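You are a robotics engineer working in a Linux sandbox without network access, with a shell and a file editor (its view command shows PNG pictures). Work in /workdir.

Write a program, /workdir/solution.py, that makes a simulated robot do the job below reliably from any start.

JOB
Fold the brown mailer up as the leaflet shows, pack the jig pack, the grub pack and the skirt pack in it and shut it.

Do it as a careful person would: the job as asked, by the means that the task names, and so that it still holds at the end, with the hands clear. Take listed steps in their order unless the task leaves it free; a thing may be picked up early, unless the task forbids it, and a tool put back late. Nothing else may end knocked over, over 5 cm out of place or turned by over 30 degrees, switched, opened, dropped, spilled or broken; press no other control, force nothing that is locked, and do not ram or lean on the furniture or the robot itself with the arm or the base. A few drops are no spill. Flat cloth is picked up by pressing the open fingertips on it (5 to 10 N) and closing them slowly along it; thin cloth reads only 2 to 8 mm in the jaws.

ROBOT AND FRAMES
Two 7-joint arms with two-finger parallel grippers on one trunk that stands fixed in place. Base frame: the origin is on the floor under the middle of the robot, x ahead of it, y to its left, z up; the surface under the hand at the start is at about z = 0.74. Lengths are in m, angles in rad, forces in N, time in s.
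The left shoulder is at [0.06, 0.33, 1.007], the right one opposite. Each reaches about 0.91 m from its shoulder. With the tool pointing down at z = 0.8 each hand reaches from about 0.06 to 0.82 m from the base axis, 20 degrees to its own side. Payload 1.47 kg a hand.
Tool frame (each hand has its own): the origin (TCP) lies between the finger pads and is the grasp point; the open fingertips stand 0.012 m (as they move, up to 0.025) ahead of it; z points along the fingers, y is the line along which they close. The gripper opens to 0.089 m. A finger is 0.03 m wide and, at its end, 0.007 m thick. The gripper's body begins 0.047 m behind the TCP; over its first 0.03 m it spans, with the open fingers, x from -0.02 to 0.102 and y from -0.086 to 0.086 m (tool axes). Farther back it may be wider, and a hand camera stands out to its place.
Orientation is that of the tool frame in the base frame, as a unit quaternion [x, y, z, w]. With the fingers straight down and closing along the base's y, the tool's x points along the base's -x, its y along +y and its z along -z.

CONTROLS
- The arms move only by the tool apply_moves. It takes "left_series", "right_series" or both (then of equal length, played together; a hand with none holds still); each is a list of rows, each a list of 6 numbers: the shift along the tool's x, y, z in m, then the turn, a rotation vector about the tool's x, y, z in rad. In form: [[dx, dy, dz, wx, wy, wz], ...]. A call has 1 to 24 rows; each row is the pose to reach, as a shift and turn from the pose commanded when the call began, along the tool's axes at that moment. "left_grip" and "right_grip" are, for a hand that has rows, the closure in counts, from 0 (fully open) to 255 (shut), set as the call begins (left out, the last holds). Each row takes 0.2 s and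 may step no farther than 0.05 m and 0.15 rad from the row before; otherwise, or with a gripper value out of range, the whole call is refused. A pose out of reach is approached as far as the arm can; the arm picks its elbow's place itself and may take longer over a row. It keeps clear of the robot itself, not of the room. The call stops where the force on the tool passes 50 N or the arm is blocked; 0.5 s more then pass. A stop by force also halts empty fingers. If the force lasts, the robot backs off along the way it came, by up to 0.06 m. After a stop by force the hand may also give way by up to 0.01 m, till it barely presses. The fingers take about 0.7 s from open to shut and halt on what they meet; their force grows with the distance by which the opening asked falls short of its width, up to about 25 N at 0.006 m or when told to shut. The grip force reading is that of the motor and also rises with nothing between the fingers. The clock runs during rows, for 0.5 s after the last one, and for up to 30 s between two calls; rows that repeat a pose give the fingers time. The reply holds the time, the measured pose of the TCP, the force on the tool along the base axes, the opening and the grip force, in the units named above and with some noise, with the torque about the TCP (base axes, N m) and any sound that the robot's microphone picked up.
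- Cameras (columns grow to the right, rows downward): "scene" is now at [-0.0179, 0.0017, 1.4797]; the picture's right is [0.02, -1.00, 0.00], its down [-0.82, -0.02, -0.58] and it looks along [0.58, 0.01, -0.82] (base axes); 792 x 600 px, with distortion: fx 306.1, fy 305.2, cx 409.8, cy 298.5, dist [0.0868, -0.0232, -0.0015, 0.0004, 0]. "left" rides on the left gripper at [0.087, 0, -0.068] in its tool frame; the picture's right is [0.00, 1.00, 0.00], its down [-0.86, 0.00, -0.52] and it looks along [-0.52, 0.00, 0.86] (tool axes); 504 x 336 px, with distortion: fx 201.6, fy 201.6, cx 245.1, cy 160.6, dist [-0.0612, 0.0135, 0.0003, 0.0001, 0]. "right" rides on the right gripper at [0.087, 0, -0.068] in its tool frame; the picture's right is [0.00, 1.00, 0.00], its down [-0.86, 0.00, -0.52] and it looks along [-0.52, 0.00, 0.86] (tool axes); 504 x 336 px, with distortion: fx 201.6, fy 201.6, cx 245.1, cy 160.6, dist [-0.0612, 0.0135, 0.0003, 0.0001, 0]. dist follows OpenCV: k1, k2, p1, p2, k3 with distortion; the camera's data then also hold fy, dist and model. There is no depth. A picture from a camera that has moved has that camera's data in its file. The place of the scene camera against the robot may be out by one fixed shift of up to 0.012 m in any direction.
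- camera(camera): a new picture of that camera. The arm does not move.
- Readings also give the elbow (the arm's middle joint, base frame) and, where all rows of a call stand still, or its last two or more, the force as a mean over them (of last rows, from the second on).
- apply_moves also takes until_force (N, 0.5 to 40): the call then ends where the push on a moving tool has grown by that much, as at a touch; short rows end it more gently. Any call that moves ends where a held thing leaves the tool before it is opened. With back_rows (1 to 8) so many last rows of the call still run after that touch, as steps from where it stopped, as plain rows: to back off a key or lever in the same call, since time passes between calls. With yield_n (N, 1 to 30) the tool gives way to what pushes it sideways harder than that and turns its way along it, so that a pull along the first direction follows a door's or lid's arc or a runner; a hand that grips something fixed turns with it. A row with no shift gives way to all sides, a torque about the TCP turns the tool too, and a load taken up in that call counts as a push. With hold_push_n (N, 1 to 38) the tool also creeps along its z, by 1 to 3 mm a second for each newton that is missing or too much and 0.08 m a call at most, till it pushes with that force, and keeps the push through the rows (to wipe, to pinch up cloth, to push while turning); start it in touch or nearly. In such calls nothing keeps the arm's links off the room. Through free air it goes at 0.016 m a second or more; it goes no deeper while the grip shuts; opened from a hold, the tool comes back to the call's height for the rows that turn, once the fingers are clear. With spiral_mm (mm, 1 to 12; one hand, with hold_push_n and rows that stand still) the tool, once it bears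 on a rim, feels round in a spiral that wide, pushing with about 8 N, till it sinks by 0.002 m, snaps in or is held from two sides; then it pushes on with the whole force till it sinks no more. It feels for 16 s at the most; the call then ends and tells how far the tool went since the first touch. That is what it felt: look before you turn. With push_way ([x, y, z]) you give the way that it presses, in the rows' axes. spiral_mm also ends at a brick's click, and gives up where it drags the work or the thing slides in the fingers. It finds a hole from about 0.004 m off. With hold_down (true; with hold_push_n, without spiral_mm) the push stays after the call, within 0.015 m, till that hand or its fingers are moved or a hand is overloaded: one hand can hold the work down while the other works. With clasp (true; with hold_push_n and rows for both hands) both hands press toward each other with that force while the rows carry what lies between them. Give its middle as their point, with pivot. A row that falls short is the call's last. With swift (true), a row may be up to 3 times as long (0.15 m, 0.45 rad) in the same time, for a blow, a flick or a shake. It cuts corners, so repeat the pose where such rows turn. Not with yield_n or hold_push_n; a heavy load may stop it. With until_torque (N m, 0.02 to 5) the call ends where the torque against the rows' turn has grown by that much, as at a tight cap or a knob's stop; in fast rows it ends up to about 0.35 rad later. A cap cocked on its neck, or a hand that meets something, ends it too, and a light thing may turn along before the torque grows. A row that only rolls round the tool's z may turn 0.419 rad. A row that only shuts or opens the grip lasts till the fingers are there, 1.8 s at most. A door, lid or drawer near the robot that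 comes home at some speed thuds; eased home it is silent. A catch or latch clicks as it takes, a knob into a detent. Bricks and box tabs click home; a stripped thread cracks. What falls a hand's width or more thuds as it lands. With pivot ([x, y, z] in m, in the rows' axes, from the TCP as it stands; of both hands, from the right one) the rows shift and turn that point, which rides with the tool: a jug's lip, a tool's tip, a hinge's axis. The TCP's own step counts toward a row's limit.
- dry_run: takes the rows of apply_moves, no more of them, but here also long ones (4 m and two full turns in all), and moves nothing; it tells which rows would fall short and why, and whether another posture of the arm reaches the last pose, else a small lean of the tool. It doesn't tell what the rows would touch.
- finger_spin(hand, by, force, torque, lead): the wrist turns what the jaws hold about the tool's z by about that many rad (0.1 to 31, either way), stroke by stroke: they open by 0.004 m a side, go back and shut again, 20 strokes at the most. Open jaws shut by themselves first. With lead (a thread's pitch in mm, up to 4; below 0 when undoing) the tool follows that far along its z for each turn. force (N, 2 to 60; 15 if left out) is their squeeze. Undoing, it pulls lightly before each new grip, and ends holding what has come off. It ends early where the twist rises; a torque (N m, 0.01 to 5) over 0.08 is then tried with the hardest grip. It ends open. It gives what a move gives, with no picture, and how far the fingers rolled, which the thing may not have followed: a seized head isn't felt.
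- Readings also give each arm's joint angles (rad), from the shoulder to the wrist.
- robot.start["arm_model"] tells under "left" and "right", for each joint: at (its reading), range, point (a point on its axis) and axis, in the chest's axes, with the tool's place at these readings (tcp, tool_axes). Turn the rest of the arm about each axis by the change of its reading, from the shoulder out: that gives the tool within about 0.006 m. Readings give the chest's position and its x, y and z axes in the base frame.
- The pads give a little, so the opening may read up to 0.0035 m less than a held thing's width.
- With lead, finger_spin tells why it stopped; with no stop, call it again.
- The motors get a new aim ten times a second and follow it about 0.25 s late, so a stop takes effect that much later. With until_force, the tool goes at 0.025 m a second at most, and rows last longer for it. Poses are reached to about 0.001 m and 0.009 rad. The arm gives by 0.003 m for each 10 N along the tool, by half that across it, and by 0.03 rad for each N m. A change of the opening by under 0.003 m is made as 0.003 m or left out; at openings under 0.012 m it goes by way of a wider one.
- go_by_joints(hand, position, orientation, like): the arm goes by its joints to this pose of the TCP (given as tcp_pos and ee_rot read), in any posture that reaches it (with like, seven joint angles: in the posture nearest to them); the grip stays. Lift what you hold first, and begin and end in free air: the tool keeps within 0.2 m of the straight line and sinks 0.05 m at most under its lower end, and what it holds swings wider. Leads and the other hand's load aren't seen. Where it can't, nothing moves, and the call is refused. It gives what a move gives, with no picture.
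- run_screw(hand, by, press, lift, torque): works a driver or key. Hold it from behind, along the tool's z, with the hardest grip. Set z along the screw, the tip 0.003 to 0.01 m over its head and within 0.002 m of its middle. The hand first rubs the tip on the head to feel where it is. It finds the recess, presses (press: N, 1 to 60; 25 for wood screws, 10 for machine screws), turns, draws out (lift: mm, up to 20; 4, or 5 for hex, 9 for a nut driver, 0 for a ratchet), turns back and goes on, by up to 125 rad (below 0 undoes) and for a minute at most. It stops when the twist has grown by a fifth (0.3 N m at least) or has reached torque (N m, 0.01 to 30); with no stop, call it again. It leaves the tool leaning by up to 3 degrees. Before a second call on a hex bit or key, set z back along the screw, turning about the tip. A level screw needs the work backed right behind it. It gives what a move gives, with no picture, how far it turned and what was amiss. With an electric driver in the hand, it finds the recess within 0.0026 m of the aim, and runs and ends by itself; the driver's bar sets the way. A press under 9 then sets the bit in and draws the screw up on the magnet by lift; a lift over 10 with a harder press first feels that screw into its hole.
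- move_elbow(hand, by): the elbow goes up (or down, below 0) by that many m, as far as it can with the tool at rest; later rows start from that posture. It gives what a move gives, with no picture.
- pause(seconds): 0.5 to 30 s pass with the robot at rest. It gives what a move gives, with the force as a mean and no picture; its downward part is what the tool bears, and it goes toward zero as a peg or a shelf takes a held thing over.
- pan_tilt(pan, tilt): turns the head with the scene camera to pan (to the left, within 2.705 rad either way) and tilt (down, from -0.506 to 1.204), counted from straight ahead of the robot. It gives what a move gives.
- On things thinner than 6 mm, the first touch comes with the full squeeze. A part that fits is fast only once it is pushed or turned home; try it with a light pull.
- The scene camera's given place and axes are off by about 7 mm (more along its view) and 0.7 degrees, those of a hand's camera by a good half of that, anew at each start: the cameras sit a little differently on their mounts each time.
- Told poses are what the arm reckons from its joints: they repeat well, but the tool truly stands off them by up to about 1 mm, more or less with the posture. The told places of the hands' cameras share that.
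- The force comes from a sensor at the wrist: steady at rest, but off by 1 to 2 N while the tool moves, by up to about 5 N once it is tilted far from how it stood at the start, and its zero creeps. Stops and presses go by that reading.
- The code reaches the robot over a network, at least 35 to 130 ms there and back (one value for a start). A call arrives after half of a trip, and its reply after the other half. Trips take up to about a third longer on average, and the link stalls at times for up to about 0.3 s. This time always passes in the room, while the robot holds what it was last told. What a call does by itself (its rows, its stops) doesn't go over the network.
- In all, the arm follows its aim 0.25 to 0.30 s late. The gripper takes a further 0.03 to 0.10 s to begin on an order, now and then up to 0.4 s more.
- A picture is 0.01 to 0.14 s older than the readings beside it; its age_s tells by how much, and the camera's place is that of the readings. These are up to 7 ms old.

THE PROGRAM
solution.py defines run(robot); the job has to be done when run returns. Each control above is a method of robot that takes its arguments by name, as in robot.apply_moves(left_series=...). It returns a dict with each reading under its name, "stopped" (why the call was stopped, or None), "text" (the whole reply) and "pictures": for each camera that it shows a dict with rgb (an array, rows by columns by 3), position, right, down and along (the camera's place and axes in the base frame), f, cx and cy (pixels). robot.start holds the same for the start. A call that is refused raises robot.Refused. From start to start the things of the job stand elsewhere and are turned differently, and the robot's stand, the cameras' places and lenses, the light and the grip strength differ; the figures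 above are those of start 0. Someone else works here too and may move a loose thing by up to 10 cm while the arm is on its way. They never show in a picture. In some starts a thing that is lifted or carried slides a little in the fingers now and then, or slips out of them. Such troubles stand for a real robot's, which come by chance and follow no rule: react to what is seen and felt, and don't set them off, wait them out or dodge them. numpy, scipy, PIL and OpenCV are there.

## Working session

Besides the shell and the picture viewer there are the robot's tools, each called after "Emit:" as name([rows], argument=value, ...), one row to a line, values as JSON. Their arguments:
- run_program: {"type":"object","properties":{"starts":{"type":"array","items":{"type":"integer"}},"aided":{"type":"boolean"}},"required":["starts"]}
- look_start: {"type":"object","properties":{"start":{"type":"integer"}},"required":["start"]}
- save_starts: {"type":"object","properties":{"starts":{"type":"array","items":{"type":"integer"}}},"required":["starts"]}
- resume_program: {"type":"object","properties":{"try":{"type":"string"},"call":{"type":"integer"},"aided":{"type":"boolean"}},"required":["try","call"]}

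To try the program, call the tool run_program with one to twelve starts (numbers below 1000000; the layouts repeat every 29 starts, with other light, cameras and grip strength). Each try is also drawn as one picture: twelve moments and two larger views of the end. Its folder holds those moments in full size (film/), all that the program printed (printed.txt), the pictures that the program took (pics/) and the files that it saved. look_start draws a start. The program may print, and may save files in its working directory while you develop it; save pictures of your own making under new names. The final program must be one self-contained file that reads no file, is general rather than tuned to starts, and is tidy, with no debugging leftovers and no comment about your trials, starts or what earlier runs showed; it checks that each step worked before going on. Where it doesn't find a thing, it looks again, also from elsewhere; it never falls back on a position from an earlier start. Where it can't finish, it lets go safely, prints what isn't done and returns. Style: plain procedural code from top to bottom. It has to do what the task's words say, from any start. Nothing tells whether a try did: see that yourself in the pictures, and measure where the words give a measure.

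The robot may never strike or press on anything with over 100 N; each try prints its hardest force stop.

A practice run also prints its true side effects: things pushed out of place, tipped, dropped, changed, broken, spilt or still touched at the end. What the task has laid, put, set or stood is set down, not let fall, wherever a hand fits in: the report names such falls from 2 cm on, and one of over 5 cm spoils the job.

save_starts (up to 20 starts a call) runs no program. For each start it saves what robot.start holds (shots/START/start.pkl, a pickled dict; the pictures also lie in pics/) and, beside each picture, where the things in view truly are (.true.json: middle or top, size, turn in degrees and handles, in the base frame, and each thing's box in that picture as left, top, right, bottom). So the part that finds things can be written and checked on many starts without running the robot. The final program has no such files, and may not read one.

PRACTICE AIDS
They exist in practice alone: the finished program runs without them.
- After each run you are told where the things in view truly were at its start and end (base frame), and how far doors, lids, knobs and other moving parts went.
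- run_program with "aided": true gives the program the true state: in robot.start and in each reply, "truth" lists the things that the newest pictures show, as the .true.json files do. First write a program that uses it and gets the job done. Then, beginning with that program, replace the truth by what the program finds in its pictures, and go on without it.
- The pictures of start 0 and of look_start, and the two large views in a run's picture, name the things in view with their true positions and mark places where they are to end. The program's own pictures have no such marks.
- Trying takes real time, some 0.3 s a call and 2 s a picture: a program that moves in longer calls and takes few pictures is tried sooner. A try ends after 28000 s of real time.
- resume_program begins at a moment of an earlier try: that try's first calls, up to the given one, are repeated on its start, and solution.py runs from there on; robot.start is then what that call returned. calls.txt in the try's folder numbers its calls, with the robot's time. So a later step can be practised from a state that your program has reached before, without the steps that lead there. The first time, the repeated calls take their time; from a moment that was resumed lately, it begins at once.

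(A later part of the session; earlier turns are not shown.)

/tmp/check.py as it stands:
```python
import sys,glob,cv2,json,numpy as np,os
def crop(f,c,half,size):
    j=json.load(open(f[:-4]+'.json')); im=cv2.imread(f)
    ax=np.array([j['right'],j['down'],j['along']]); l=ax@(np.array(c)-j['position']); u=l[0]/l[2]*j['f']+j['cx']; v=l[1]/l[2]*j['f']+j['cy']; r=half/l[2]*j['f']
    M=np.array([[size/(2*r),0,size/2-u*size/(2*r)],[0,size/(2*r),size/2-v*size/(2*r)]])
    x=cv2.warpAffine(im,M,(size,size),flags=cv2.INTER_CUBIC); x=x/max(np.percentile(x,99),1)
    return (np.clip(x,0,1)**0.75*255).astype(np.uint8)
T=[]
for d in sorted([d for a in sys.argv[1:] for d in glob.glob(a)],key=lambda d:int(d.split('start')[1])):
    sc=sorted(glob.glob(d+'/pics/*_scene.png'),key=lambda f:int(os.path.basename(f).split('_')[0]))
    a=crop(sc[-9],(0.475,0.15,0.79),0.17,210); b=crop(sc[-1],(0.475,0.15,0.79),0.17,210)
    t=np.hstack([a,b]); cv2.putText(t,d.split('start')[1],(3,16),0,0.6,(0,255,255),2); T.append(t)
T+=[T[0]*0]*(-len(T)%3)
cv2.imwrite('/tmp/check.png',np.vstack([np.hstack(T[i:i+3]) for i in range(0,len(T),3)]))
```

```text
truly, at the start (base frame, m): brown mailer middle [0.509, 0.239, 0.741], turned -94.0 degrees; jig pack middle [0.585, -0.167, 0.76], turned -160.0 degrees; brown mailer inside top [0.513, 0.239, 0.743], turned -94.0 degrees; grub pack middle [0.616, -0.241, 0.76], turned -157.0 degrees; skirt pack middle [0.647, -0.314, 0.76], turned -154.0 degrees; brown mailer front wall middle [0.406, 0.246, 0.741], turned to 0.0 degrees (shut 90.0, open 0.0); order board middle [0.616, -0.241, 0.746], turned -157.0 degrees; brown mailer right front ear middle [0.399, 0.111, 0.741], turned to -0.0 degrees (shut 90.0, open 0.0); brown mailer right outer wall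 middle [0.5, 0.094, 0.741], turned to 0.0 degrees (shut 90.0, open 0.0); brown mailer right wall top middle [0.497, 0.055, 0.741], turned to 0.0 degrees (shut 90.0, open 0.0); brown mailer right inner wall middle [0.495, 0.016, 0.741], turned to 0.0 degrees (shut 90.0, open 0.0); brown mailer left front ear middle [0.416, 0.381, 0.741], turned to -0.0 degrees (shut 90.0, open 0.0); brown mailer back wall middle [0.612, 0.233, 0.741], turned to -0.0 degrees (shut 90.0, open 0.0); brown mailer right back ear middle [0.602, 0.098, 0.741], turned to 0.0 degrees (shut 90.0, open 0.0); brown mailer left outer wall middle [0.518, 0.384, 0.741], turned to 0.0 degrees (shut 90.0, open 0.0); brown mailer left wall top middle [0.521, 0.424, 0.741], turned to 0.0 degrees (shut 90.0, open 0.0)
truly, at the end (base frame, m): brown mailer right wall top middle [0.472, 0.044, 0.815], turned to 82.8 degrees (shut 90.0, open 0.0); brown mailer left wall top middle [0.479, 0.254, 0.815], turned to 84.3 degrees (shut 90.0, open 0.0); brown mailer right lid wing middle [0.473, 0.052, 0.784], turned to 89.2 degrees (shut 90.0, open 0.0); brown mailer right outer wall middle [0.472, 0.041, 0.778], turned to 89.7 degrees (shut 90.0, open 0.0); brown mailer right inner wall middle [0.472, 0.048, 0.779], turned to 96.6 degrees (shut 90.0, open 0.0); brown mailer left lid wing middle [0.48, 0.246, 0.784], turned to 89.2 degrees (shut 90.0, open 0.0); brown mailer left outer wall middle [0.479, 0.257, 0.778], turned to 89.7 degrees (shut 90.0, open 0.0); brown mailer left inner wall middle [0.479, 0.25, 0.779], turned to 95.1 degrees (shut 90.0, open 0.0); brown mailer lid middle [0.476, 0.149, 0.812], turned to 91.5 degrees (shut 90.0, open 0.0); brown mailer back wall middle [0.542, 0.147, 0.778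], turned to 91.0 degrees (shut 90.0, open 0.0); brown mailer front wall middle [0.409, 0.151, 0.778], turned to 89.5 degrees (shut 90.0, open 0.0); order board middle [0.616, -0.241, 0.746], turned -157.0 degrees
truly, parts that move: brown mailer front wall turns from 90 (shut) to 0 (open) degrees: 0 at the start, 0 to 142.7 on the way, 89.5 at the end; brown mailer right front ear turns from 90 (shut) to 0 (open) degrees: -0 at the start, -16.9 to 164.1 on the way, 89.6 at the end; brown mailer right outer wall turns from 90 (shut) to 0 (open) degrees: 0 at the start, -2.1 to 90.3 on the way, 89.7 at the end; brown mailer right wall top turns from 90 (shut) to 0 (open) degrees: 0 at the start, -0.2 to 98.1 on the way, 82.8 at the end; brown mailer right inner wall turns from 90 (shut) to 0 (open) degrees: 0 at the start, -0.1 to 110.5 on the way, 96.6 at the end; brown mailer left front ear turns from 90 (shut) to 0 (open) degrees: -0 at the start, -16.9 to 163.4 on the way, 89.6 at the end; brown mailer back wall turns from 90 (shut) to 0 (open) degrees: -0 at the start, -0 to 139.8 on the way, 91 at the end; brown mailer right back ear turns from 90 (shut) to 0 (open) degrees: 0 at the start, -8 to 154.8 on the way, 89.6 at the end
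The mailer is folded, packed and shut.

start 110: the program ran to its end; ended at 820 s after 564 calls; force stops 0; side effects: none; picture: runs/069_start110/film.png
truly, at the start (base frame, m): brown mailer middle [0.499, 0.157, 0.741], turned -62.0 degrees; jig pack middle [0.512, -0.176, 0.76], turned -129.0 degrees; brown mailer inside top [0.503, 0.159, 0.743], turned -62.0 degrees; grub pack middle [0.577, -0.223, 0.76], turned -126.0 degrees; skirt pack middle [0.642, -0.269, 0.76], turned -123.0 degrees; brown mailer front wall middle [0.409, 0.108, 0.741], turned to 0.0 degrees (shut 90.0, open 0.0); order board middle [0.577, -0.223, 0.746], turned -126.0 degrees; brown mailer left front ear middle [0.345, 0.228, 0.741], turned to -0.0 degrees (shut 90.0, open 0.0); brown mailer left outer wall middle [0.43, 0.285, 0.741], turned to 0.0 degrees (shut 90.0, open 0.0); brown mailer right front ear middle [0.473, -0.01, 0.741], turned to -0.0 degrees (shut 90.0, open 0.0); brown mailer left wall top middle [0.411, 0.32, 0.741], turned to 0.0 degrees (shut 90.0, open 0.0); brown mailer left inner wall middle [0.393, 0.354, 0.741], turned to 0.0 degrees (shut 90.0, open 0.0); brown mailer right inner wall middle [0.605, -0.04, 0.741], turned to 0.0 degrees (shut 90.0, open 0.0); brown mailer right outer wall middle [0.568, 0.029, 0.741], turned to 0.0 degrees (shut 90.0, open 0.0); brown mailer back wall middle [0.59, 0.206, 0.741], turned to -0.0 degrees (shut 90.0, open 0.0); brown mailer left back ear middle [0.525, 0.324, 0.741], turned to 0.0 degrees (shut 90.0, open 0.0)
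truly, at the end (base frame, m): brown mailer right wall top middle [0.473, 0.046, 0.815], turned to 83.6 degrees (shut 90.0, open 0.0); brown mailer left wall top middle [0.478, 0.257, 0.815], turned to 84.1 degrees (shut 90.0, open 0.0); brown mailer right lid wing middle [0.474, 0.054, 0.784], turned to 89.2 degrees (shut 90.0, open 0.0); brown mailer right outer wall middle [0.473, 0.043, 0.778], turned to 89.7 degrees (shut 90.0, open 0.0); brown mailer right inner wall middle [0.473, 0.05, 0.779], turned to 95.8 degrees (shut 90.0, open 0.0); brown mailer left lid wing middle [0.479, 0.249, 0.784], turned to 89.2 degrees (shut 90.0, open 0.0); brown mailer left outer wall middle [0.478, 0.26, 0.778], turned to 89.7 degrees (shut 90.0, open 0.0); brown mailer left inner wall middle [0.478, 0.253, 0.779], turned to 95.4 degrees (shut 90.0, open 0.0); brown mailer lid middle [0.476, 0.151, 0.812], turned to 91.5 degrees (shut 90.0, open 0.0); brown mailer back wall middle [0.541, 0.15, 0.778], turned to 91.0 degrees (shut 90.0, open 0.0); brown mailer front wall middle [0.409, 0.153, 0.778], turned to 89.5 degrees (shut 90.0, open 0.0); order board middle [0.577, -0.223, 0.746], turned -126.0 degrees
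truly, parts that move: brown mailer front wall turns from 90 (shut) to 0 (open) degrees: 0 at the start, 0 to 143.6 on the way, 89.5 at the end; brown mailer left front ear turns from 90 (shut) to 0 (open) degrees: -0 at the start, -19.3 to 162.1 on the way, 89.6 at the end; brown mailer left outer wall turns from 90 (shut) to 0 (open) degrees: 0 at the start, 0 to 90 on the way, 89.7 at the end; brown mailer right front ear turns from 90 (shut) to 0 (open) degrees: -0 at the start, -19.3 to 165 on the way, 89.6 at the end; brown mailer left wall top turns from 90 (shut) to 0 (open) degrees: 0 at the start, 0 to 98.3 on the way, 84.1 at the end; brown mailer left inner wall turns from 90 (shut) to 0 (open) degrees: 0 at the start, -0.1 to 109.2 on the way, 95.4 at the end; brown mailer right inner wall turns from 90 (shut) to 0 (open) degrees: 0 at the start, -0.2 to 109 on the way, 95.8 at the end; brown mailer right outer wall turns from 90 (shut) to 0 (open) degrees: 0 at the start, -2.2 to 90 on the way, 89.7 at the end
The mailer is folded, packed and shut.

start 111: the program ran to its end; ended at 822 s after 543 calls; force stops 0; side effects: none; picture: runs/069_start111/film.png
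truly, at the start (base frame, m): brown mailer middle [0.548, 0.26, 0.741], turned -89.0 degrees; jig pack middle [0.602, -0.17, 0.76], turned -126.0 degrees; brown mailer inside top [0.552, 0.26, 0.743], turned -89.0 degrees; grub pack middle [0.67, -0.213, 0.76], turned -122.0 degrees; skirt pack middle [0.737, -0.256, 0.76], turned -119.0 degrees; brown mailer front wall middle [0.445, 0.259, 0.741], turned to 0.0 degrees (shut 90.0, open 0.0); brown mailer right front ear middle [0.448, 0.124, 0.741], turned to -0.0 degrees (shut 90.0, open 0.0); brown mailer right outer wall middle [0.55, 0.115, 0.741], turned to 0.0 degrees (shut 90.0, open 0.0); brown mailer left front ear middle [0.445, 0.394, 0.741], turned to -0.0 degrees (shut 90.0, open 0.0); brown mailer right wall top middle [0.55, 0.075, 0.741], turned to 0.0 degrees (shut 90.0, open 0.0); brown mailer right inner wall middle [0.551, 0.036, 0.741], turned to 0.0 degrees (shut 90.0, open 0.0); brown mailer left outer wall middle [0.546, 0.405, 0.741], turned to 0.0 degrees (shut 90.0, open 0.0); brown mailer back wall middle [0.651, 0.261, 0.741], turned to -0.0 degrees (shut 90.0, open 0.0); brown mailer right back ear middle [0.651, 0.126, 0.741], turned to 0.0 degrees (shut 90.0, open 0.0); brown mailer left wall top middle [0.546, 0.445, 0.741], turned to 0.0 degrees (shut 90.0, open 0.0)
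truly, at the end (base frame, m): brown mailer right wall top middle [0.473, 0.046, 0.815], turned to 84.5 degrees (shut 90.0, open 0.0); brown mailer left wall top middle [0.48, 0.256, 0.815], turned to 84.7 degrees (shut 90.0, open 0.0); brown mailer right lid wing middle [0.474, 0.054, 0.784], turned to 89.2 degrees (shut 90.0, open 0.0); brown mailer right outer wall middle [0.473, 0.043, 0.778], turned to 89.7 degrees (shut 90.0, open 0.0); brown mailer right inner wall middle [0.473, 0.05, 0.779], turned to 94.9 degrees (shut 90.0, open 0.0); brown mailer left lid wing middle [0.481, 0.248, 0.784], turned to 89.2 degrees (shut 90.0, open 0.0); brown mailer left outer wall middle [0.48, 0.26, 0.778], turned to 89.7 degrees (shut 90.0, open 0.0); brown mailer left inner wall middle [0.48, 0.252, 0.779], turned to 94.7 degrees (shut 90.0, open 0.0); brown mailer lid middle [0.477, 0.151, 0.812], turned to 91.5 degrees (shut 90.0, open 0.0); brown mailer back wall middle [0.542, 0.149, 0.778], turned to 91.0 degrees (shut 90.0, open 0.0); brown mailer front wall middle [0.41, 0.153, 0.778], turned to 89.5 degrees (shut 90.0, open 0.0); order board middle [0.67, -0.213, 0.746], turned -122.0 degrees
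truly, parts that move: brown mailer front wall turns from 90 (shut) to 0 (open) degrees: 0 at the start, 0 to 143.3 on the way, 89.5 at the end; brown mailer right front ear turns from 90 (shut) to 0 (open) degrees: -0 at the start, -18.3 to 163.5 on the way, 89.6 at the end; brown mailer right outer wall turns from 90 (shut) to 0 (open) degrees: 0 at the start, -2.3 to 90 on the way, 89.7 at the end; brown mailer left front ear turns from 90 (shut) to 0 (open) degrees: -0 at the start, -18.3 to 162.6 on the way, 89.6 at the end; brown mailer right wall top turns from 90 (shut) to 0 (open) degrees: 0 at the start, -0.3 to 98.9 on the way, 84.5 at the end; brown mailer right inner wall turns from 90 (shut) to 0 (open) degrees: 0 at the start, -0.1 to 109 on the way, 94.9 at the end; brown mailer left outer wall turns from 90 (shut) to 0 (open) degrees: 0 at the start, 0 to 90 on the way, 89.7 at the end; brown mailer back wall turns from 90 (shut) to 0 (open) degrees: -0 at the start, -0 to 139.5 on the way, 91 at the end
The mailer is folded, packed and shut.

start 112: the program ran to its end; ended at 828 s after 565 calls; force stops 0; side effects: none; picture: runs/069_start112/film.png
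truly, at the start (base frame, m): brown mailer middle [0.476, 0.12, 0.741], turned -90.0 degrees; jig pack middle [0.503, -0.393, 0.76], turned -5.0 degrees; brown mailer inside top [0.48, 0.12, 0.743], turned -90.0 degrees; grub pack middle [0.506, -0.313, 0.76], turned -2.0 degrees; skirt pack middle [0.509, -0.233, 0.76], turned 1.0 degrees; order board middle [0.506, -0.313, 0.746], turned -2.0 degrees; brown mailer right inner wall middle [0.476, -0.104, 0.741], turned to 0.0 degrees (shut 90.0, open 0.0); brown mailer right wall top middle [0.476, -0.065, 0.741], turned to 0.0 degrees (shut 90.0, open 0.0); brown mailer right front ear middle [0.374, -0.015, 0.741], turned to -0.0 degrees (shut 90.0, open 0.0); brown mailer front wall middle [0.373, 0.12, 0.741], turned to 0.0 degrees (shut 90.0, open 0.0); brown mailer right outer wall middle [0.476, -0.025, 0.741], turned to 0.0 degrees (shut 90.0, open 0.0); brown mailer right back ear middle [0.578, -0.015, 0.741], turned to 0.0 degrees (shut 90.0, open 0.0); brown mailer back wall middle [0.579, 0.12, 0.741], turned to -0.0 degrees (shut 90.0, open 0.0); brown mailer left front ear middle [0.374, 0.255, 0.741], turned to -0.0 degrees (shut 90.0, open 0.0); brown mailer left outer wall middle [0.476, 0.265, 0.741], turned to 0.0 degrees (shut 90.0, open 0.0); brown mailer right lid wing middle [0.681, -0.005, 0.741], turned to 0.0 degrees (shut 90.0, open 0.0)
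truly, at the end (base frame, m): brown mailer right wall top middle [0.47, 0.046, 0.815], turned to 83.2 degrees (shut 90.0, open 0.0); brown mailer left wall top middle [0.476, 0.256, 0.815], turned to 83.1 degrees (shut 90.0, open 0.0); brown mailer right lid wing middle [0.471, 0.053, 0.785], turned to 89.2 degrees (shut 90.0, open 0.0); brown mailer right outer wall middle [0.47, 0.042, 0.778], turned to 89.7 degrees (shut 90.0, open 0.0); brown mailer right inner wall middle [0.471, 0.049, 0.779], turned to 96.2 degrees (shut 90.0, open 0.0); brown mailer left lid wing middle [0.476, 0.248, 0.785], turned to 89.2 degrees (shut 90.0, open 0.0); brown mailer left outer wall middle [0.476, 0.259, 0.778], turned to 89.7 degrees (shut 90.0, open 0.0); brown mailer left inner wall middle [0.476, 0.252, 0.779], turned to 96.3 degrees (shut 90.0, open 0.0); brown mailer lid middle [0.473, 0.151, 0.812], turned to 90.9 degrees (shut 90.0, open 0.0); brown mailer back wall middle [0.539, 0.149, 0.778], turned to 91.0 degrees (shut 90.0, open 0.0); brown mailer front wall middle [0.406, 0.152, 0.778], turned to 89.5 degrees (shut 90.0, open 0.0); order board middle [0.506, -0.313, 0.746], turned -2.0 degrees; blue t-shirt middle [0.704, 0.637, 0.77], its own corners (two of the hem, then the upper outer ends) [[0.738, 0.75, 0.743], [0.646, 0.642, 0.742], [0.661, 0.628, 0.754], [0.779, 0.676, 0.741]], the middle of its top edge [0.675, 0.574, 0.745], 19% lying open
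truly, parts that move: brown mailer right inner wall turns from 90 (shut) to 0 (open) degrees: 0 at the start, -0.2 to 109.5 on the way, 96.2 at the end; brown mailer right wall top turns from 90 (shut) to 0 (open) degrees: 0 at the start, -0.4 to 97.9 on the way, 83.2 at the end; brown mailer right front ear turns from 90 (shut) to 0 (open) degrees: -0 at the start, -14 to 162.6 on the way, 89.6 at the end; brown mailer front wall turns from 90 (shut) to 0 (open) degrees: 0 at the start, 0 to 141.8 on the way, 89.5 at the end; brown mailer right outer wall turns from 90 (shut) to 0 (open) degrees: 0 at the start, -2.2 to 90.3 on the way, 89.7 at the end; brown mailer right back ear turns from 90 (shut) to 0 (open) degrees: 0 at the start, -12.6 to 153.6 on the way, 89.6 at the end; brown mailer back wall turns from 90 (shut) to 0 (open) degrees: -0 at the start, -0 to 142 on the way, 91 at the end; brown mailer left front ear turns from 90 (shut) to 0 (open) degrees: -0 at the start, -14 to 161.7 on the way, 89.6 at the end
The mailer is folded, packed and shut.

start 113: the program ran to its end; ended at 810 s after 543 calls; force stops 0; side effects: none; picture: runs/069_start113/film.png
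truly, at the start (base frame, m): brown mailer middle [0.452, 0.214, 0.741], turned -100.0 degrees; jig pack middle [0.322, -0.249, 0.76], turned -89.0 degrees; brown mailer inside top [0.456, 0.213, 0.743], turned -100.0 degrees; grub pack middle [0.402, -0.243, 0.76], turned -86.0 degrees; skirt pack middle [0.481, -0.238, 0.76], turned -83.0 degrees; order board middle [0.402, -0.243, 0.746], turned -86.0 degrees; brown mailer front wall middle [0.351, 0.232, 0.741], turned to 0.0 degrees (shut 90.0, open 0.0); brown mailer right outer wall middle [0.426, 0.071, 0.741], turned to 0.0 degrees (shut 90.0, open 0.0); brown mailer right front ear middle [0.328, 0.099, 0.741], turned to -0.0 degrees (shut 90.0, open 0.0); brown mailer back wall middle [0.554, 0.196, 0.741], turned to -0.0 degrees (shut 90.0, open 0.0); brown mailer right wall top middle [0.419, 0.032, 0.741], turned to 0.0 degrees (shut 90.0, open 0.0); brown mailer right back ear middle [0.528, 0.063, 0.741], turned to 0.0 degrees (shut 90.0, open 0.0); brown mailer right inner wall middle [0.412, -0.007, 0.741], turned to 0.0 degrees (shut 90.0, open 0.0); brown mailer left outer wall middle [0.478, 0.357, 0.741], turned to 0.0 degrees (shut 90.0, open 0.0); brown mailer left front ear middle [0.376, 0.365, 0.741], turned to -0.0 degrees (shut 90.0, open 0.0); brown mailer left back ear middle [0.576, 0.329, 0.741], turned to 0.0 degrees (shut 90.0, open 0.0)
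truly, at the end (base frame, m): brown mailer right wall top middle [0.466, 0.045, 0.815], turned to 82.1 degrees (shut 90.0, open 0.0); brown mailer left wall top middle [0.473, 0.255, 0.815], turned to 84.5 degrees (shut 90.0, open 0.0); brown mailer right lid wing middle [0.467, 0.053, 0.785], turned to 89.2 degrees (shut 90.0, open 0.0); brown mailer right outer wall middle [0.466, 0.041, 0.778], turned to 89.7 degrees (shut 90.0, open 0.0); brown mailer right inner wall middle [0.466, 0.049, 0.779], turned to 97.3 degrees (shut 90.0, open 0.0); brown mailer left lid wing middle [0.473, 0.247, 0.785], turned to 89.2 degrees (shut 90.0, open 0.0); brown mailer left outer wall middle [0.473, 0.258, 0.778], turned to 89.7 degrees (shut 90.0, open 0.0); brown mailer left inner wall middle [0.473, 0.251, 0.779], turned to 94.9 degrees (shut 90.0, open 0.0); brown mailer lid middle [0.47, 0.15, 0.812], turned to 90.9 degrees (shut 90.0, open 0.0); brown mailer back wall middle [0.535, 0.148, 0.778], turned to 91.0 degrees (shut 90.0, open 0.0); brown mailer front wall middle [0.403, 0.152, 0.778], turned to 89.5 degrees (shut 90.0, open 0.0); order board middle [0.402, -0.243, 0.746], turned -86.0 degrees; blue t-shirt middle [0.654, 0.687, 0.77], its own corners (two of the hem, then the upper outer ends) [[0.688, 0.8, 0.743], [0.596, 0.692, 0.742], [0.611, 0.678, 0.754], [0.729, 0.726, 0.741]], the middle of its top edge [0.625, 0.624, 0.745], 19% lying open
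truly, parts that move: brown mailer front wall turns from 90 (shut) to 0 (open) degrees: 0 at the start, 0 to 140.8 on the way, 89.5 at the end; brown mailer right outer wall turns from 90 (shut) to 0 (open) degrees: 0 at the start, -2.3 to 90.3 on the way, 89.7 at the end; brown mailer right front ear turns from 90 (shut) to 0 (open) degrees: -0 at the start, -11.8 to 164.7 on the way, 89.6 at the end; brown mailer back wall turns from 90 (shut) to 0 (open) degrees: -0 at the start, -0 to 144.2 on the way, 91 at the end; brown mailer right wall top turns from 90 (shut) to 0 (open) degrees: 0 at the start, -0.3 to 98.1 on the way, 82.1 at the end; brown mailer right back ear turns from 90 (shut) to 0 (open) degrees: 0 at the start, -18 to 155.8 on the way, 89.6 at the end; brown mailer right inner wall turns from 90 (shut) to 0 (open) degrees: 0 at the start, -0.1 to 109.9 on the way, 97.3 at the end; brown mailer left outer wall turns from 90 (shut) to 0 (open) degrees: 0 at the start, 0 to 90 on the way, 89.7 at the end
The mailer is folded, packed and shut.

start 114: the program ran to its end; ended at 842 s after 561 calls; force stops 0; side effects: none; picture: runs/069_start114/film.png
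truly, at the start (base frame, m): brown mailer middle [0.536, 0.184, 0.741], turned -133.0 degrees; jig pack middle [0.536, -0.258, 0.76], turned 67.0 degrees; brown mailer inside top [0.539, 0.181, 0.743], turned -133.0 degrees; grub pack middle [0.46, -0.232, 0.76], turned 71.0 degrees; skirt pack middle [0.385, -0.205, 0.76], turned 74.0 degrees; order board middle [0.46, -0.232, 0.746], turned 71.0 degrees; brown mailer right lid wing middle [0.599, -0.047, 0.741], turned to 0.0 degrees (shut 90.0, open 0.0); brown mailer right outer wall middle [0.436, 0.079, 0.741], turned to 0.0 degrees (shut 90.0, open 0.0); brown mailer right wall top middle [0.409, 0.05, 0.741], turned to 0.0 degrees (shut 90.0, open 0.0); brown mailer right front ear middle [0.369, 0.156, 0.741], turned to -0.0 degrees (shut 90.0, open 0.0); brown mailer right back ear middle [0.517, 0.016, 0.741], turned to 0.0 degrees (shut 90.0, open 0.0); brown mailer right inner wall middle [0.382, 0.022, 0.741], turned to 0.0 degrees (shut 90.0, open 0.0); brown mailer front wall middle [0.461, 0.255, 0.741], turned to 0.0 degrees (shut 90.0, open 0.0); brown mailer back wall middle [0.611, 0.113, 0.741], turned to -0.0 degrees (shut 90.0, open 0.0); brown mailer lid middle [0.684, 0.044, 0.741], turned to 0.0 degrees (shut 90.0, open 0.0); brown mailer left outer wall middle [0.636, 0.289, 0.741], turned to 0.0 degrees (shut 90.0, open 0.0)
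truly, at the end (base frame, m): brown mailer right wall top middle [0.474, 0.047, 0.815], turned to 82.8 degrees (shut 90.0, open 0.0); brown mailer left wall top middle [0.479, 0.257, 0.815], turned to 83.0 degrees (shut 90.0, open 0.0); brown mailer right lid wing middle [0.474, 0.055, 0.785], turned to 89.2 degrees (shut 90.0, open 0.0); brown mailer right outer wall middle [0.474, 0.044, 0.778], turned to 89.7 degrees (shut 90.0, open 0.0); brown mailer right inner wall middle [0.474, 0.051, 0.779], turned to 96.6 degrees (shut 90.0, open 0.0); brown mailer left lid wing middle [0.48, 0.25, 0.785], turned to 89.2 degrees (shut 90.0, open 0.0); brown mailer left outer wall middle [0.48, 0.261, 0.778], turned to 89.7 degrees (shut 90.0, open 0.0); brown mailer left inner wall middle [0.479, 0.254, 0.779], turned to 96.3 degrees (shut 90.0, open 0.0); brown mailer lid middle [0.477, 0.152, 0.812], turned to 90.9 degrees (shut 90.0, open 0.0); brown mailer back wall middle [0.542, 0.15, 0.778], turned to 91.0 degrees (shut 90.0, open 0.0); brown mailer tuck flap middle [0.419, 0.154, 0.778], turned to 99.4 degrees (shut 90.0, open 0.0); brown mailer front wall middle [0.41, 0.154, 0.778], turned to 89.5 degrees (shut 90.0, open 0.0); order board middle [0.46, -0.232, 0.746], turned 71.0 degrees
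truly, parts that move: brown mailer right lid wing turns from 90 (shut) to 0 (open) degrees: 0 at the start, 0 to 95 on the way, 89.2 at the end; brown mailer right outer wall turns from 90 (shut) to 0 (open) degrees: 0 at the start, -2.2 to 90.3 on the way, 89.7 at the end; brown mailer right wall top turns from 90 (shut) to 0 (open) degrees: 0 at the start, -0.4 to 99.2 on the way, 82.8 at the end; brown mailer right front ear turns from 90 (shut) to 0 (open) degrees: -0 at the start, -17.9 to 162.5 on the way, 89.6 at the end; brown mailer right back ear turns from 90 (shut) to 0 (open) degrees: 0 at the start, -7.1 to 156.5 on the way, 89.6 at the end; brown mailer right inner wall turns from 90 (shut) to 0 (open) degrees: 0 at the start, -0.2 to 109.9 on the way, 96.6 at the end; brown mailer front wall turns from 90 (shut) to 0 (open) degrees: 0 at the start, 0 to 143.1 on the way, 89.5 at the end; brown mailer back wall turns from 90 (shut) to 0 (open) degrees: -0 at the start, -0 to 139.4 on the way, 91 at the end
The mailer is folded, packed and shut.
```

```bash
cd /workdir; python /tmp/check.py 'runs/069_*'; cat runs/069_*/printed.txt | sort | uniq -c; cmp solution.py runs/069_start114/solution.py && cmp solution.py dev/solution_067.py && echo same file
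```

```text
     12 The mailer is folded, packed and shut.
same file
```

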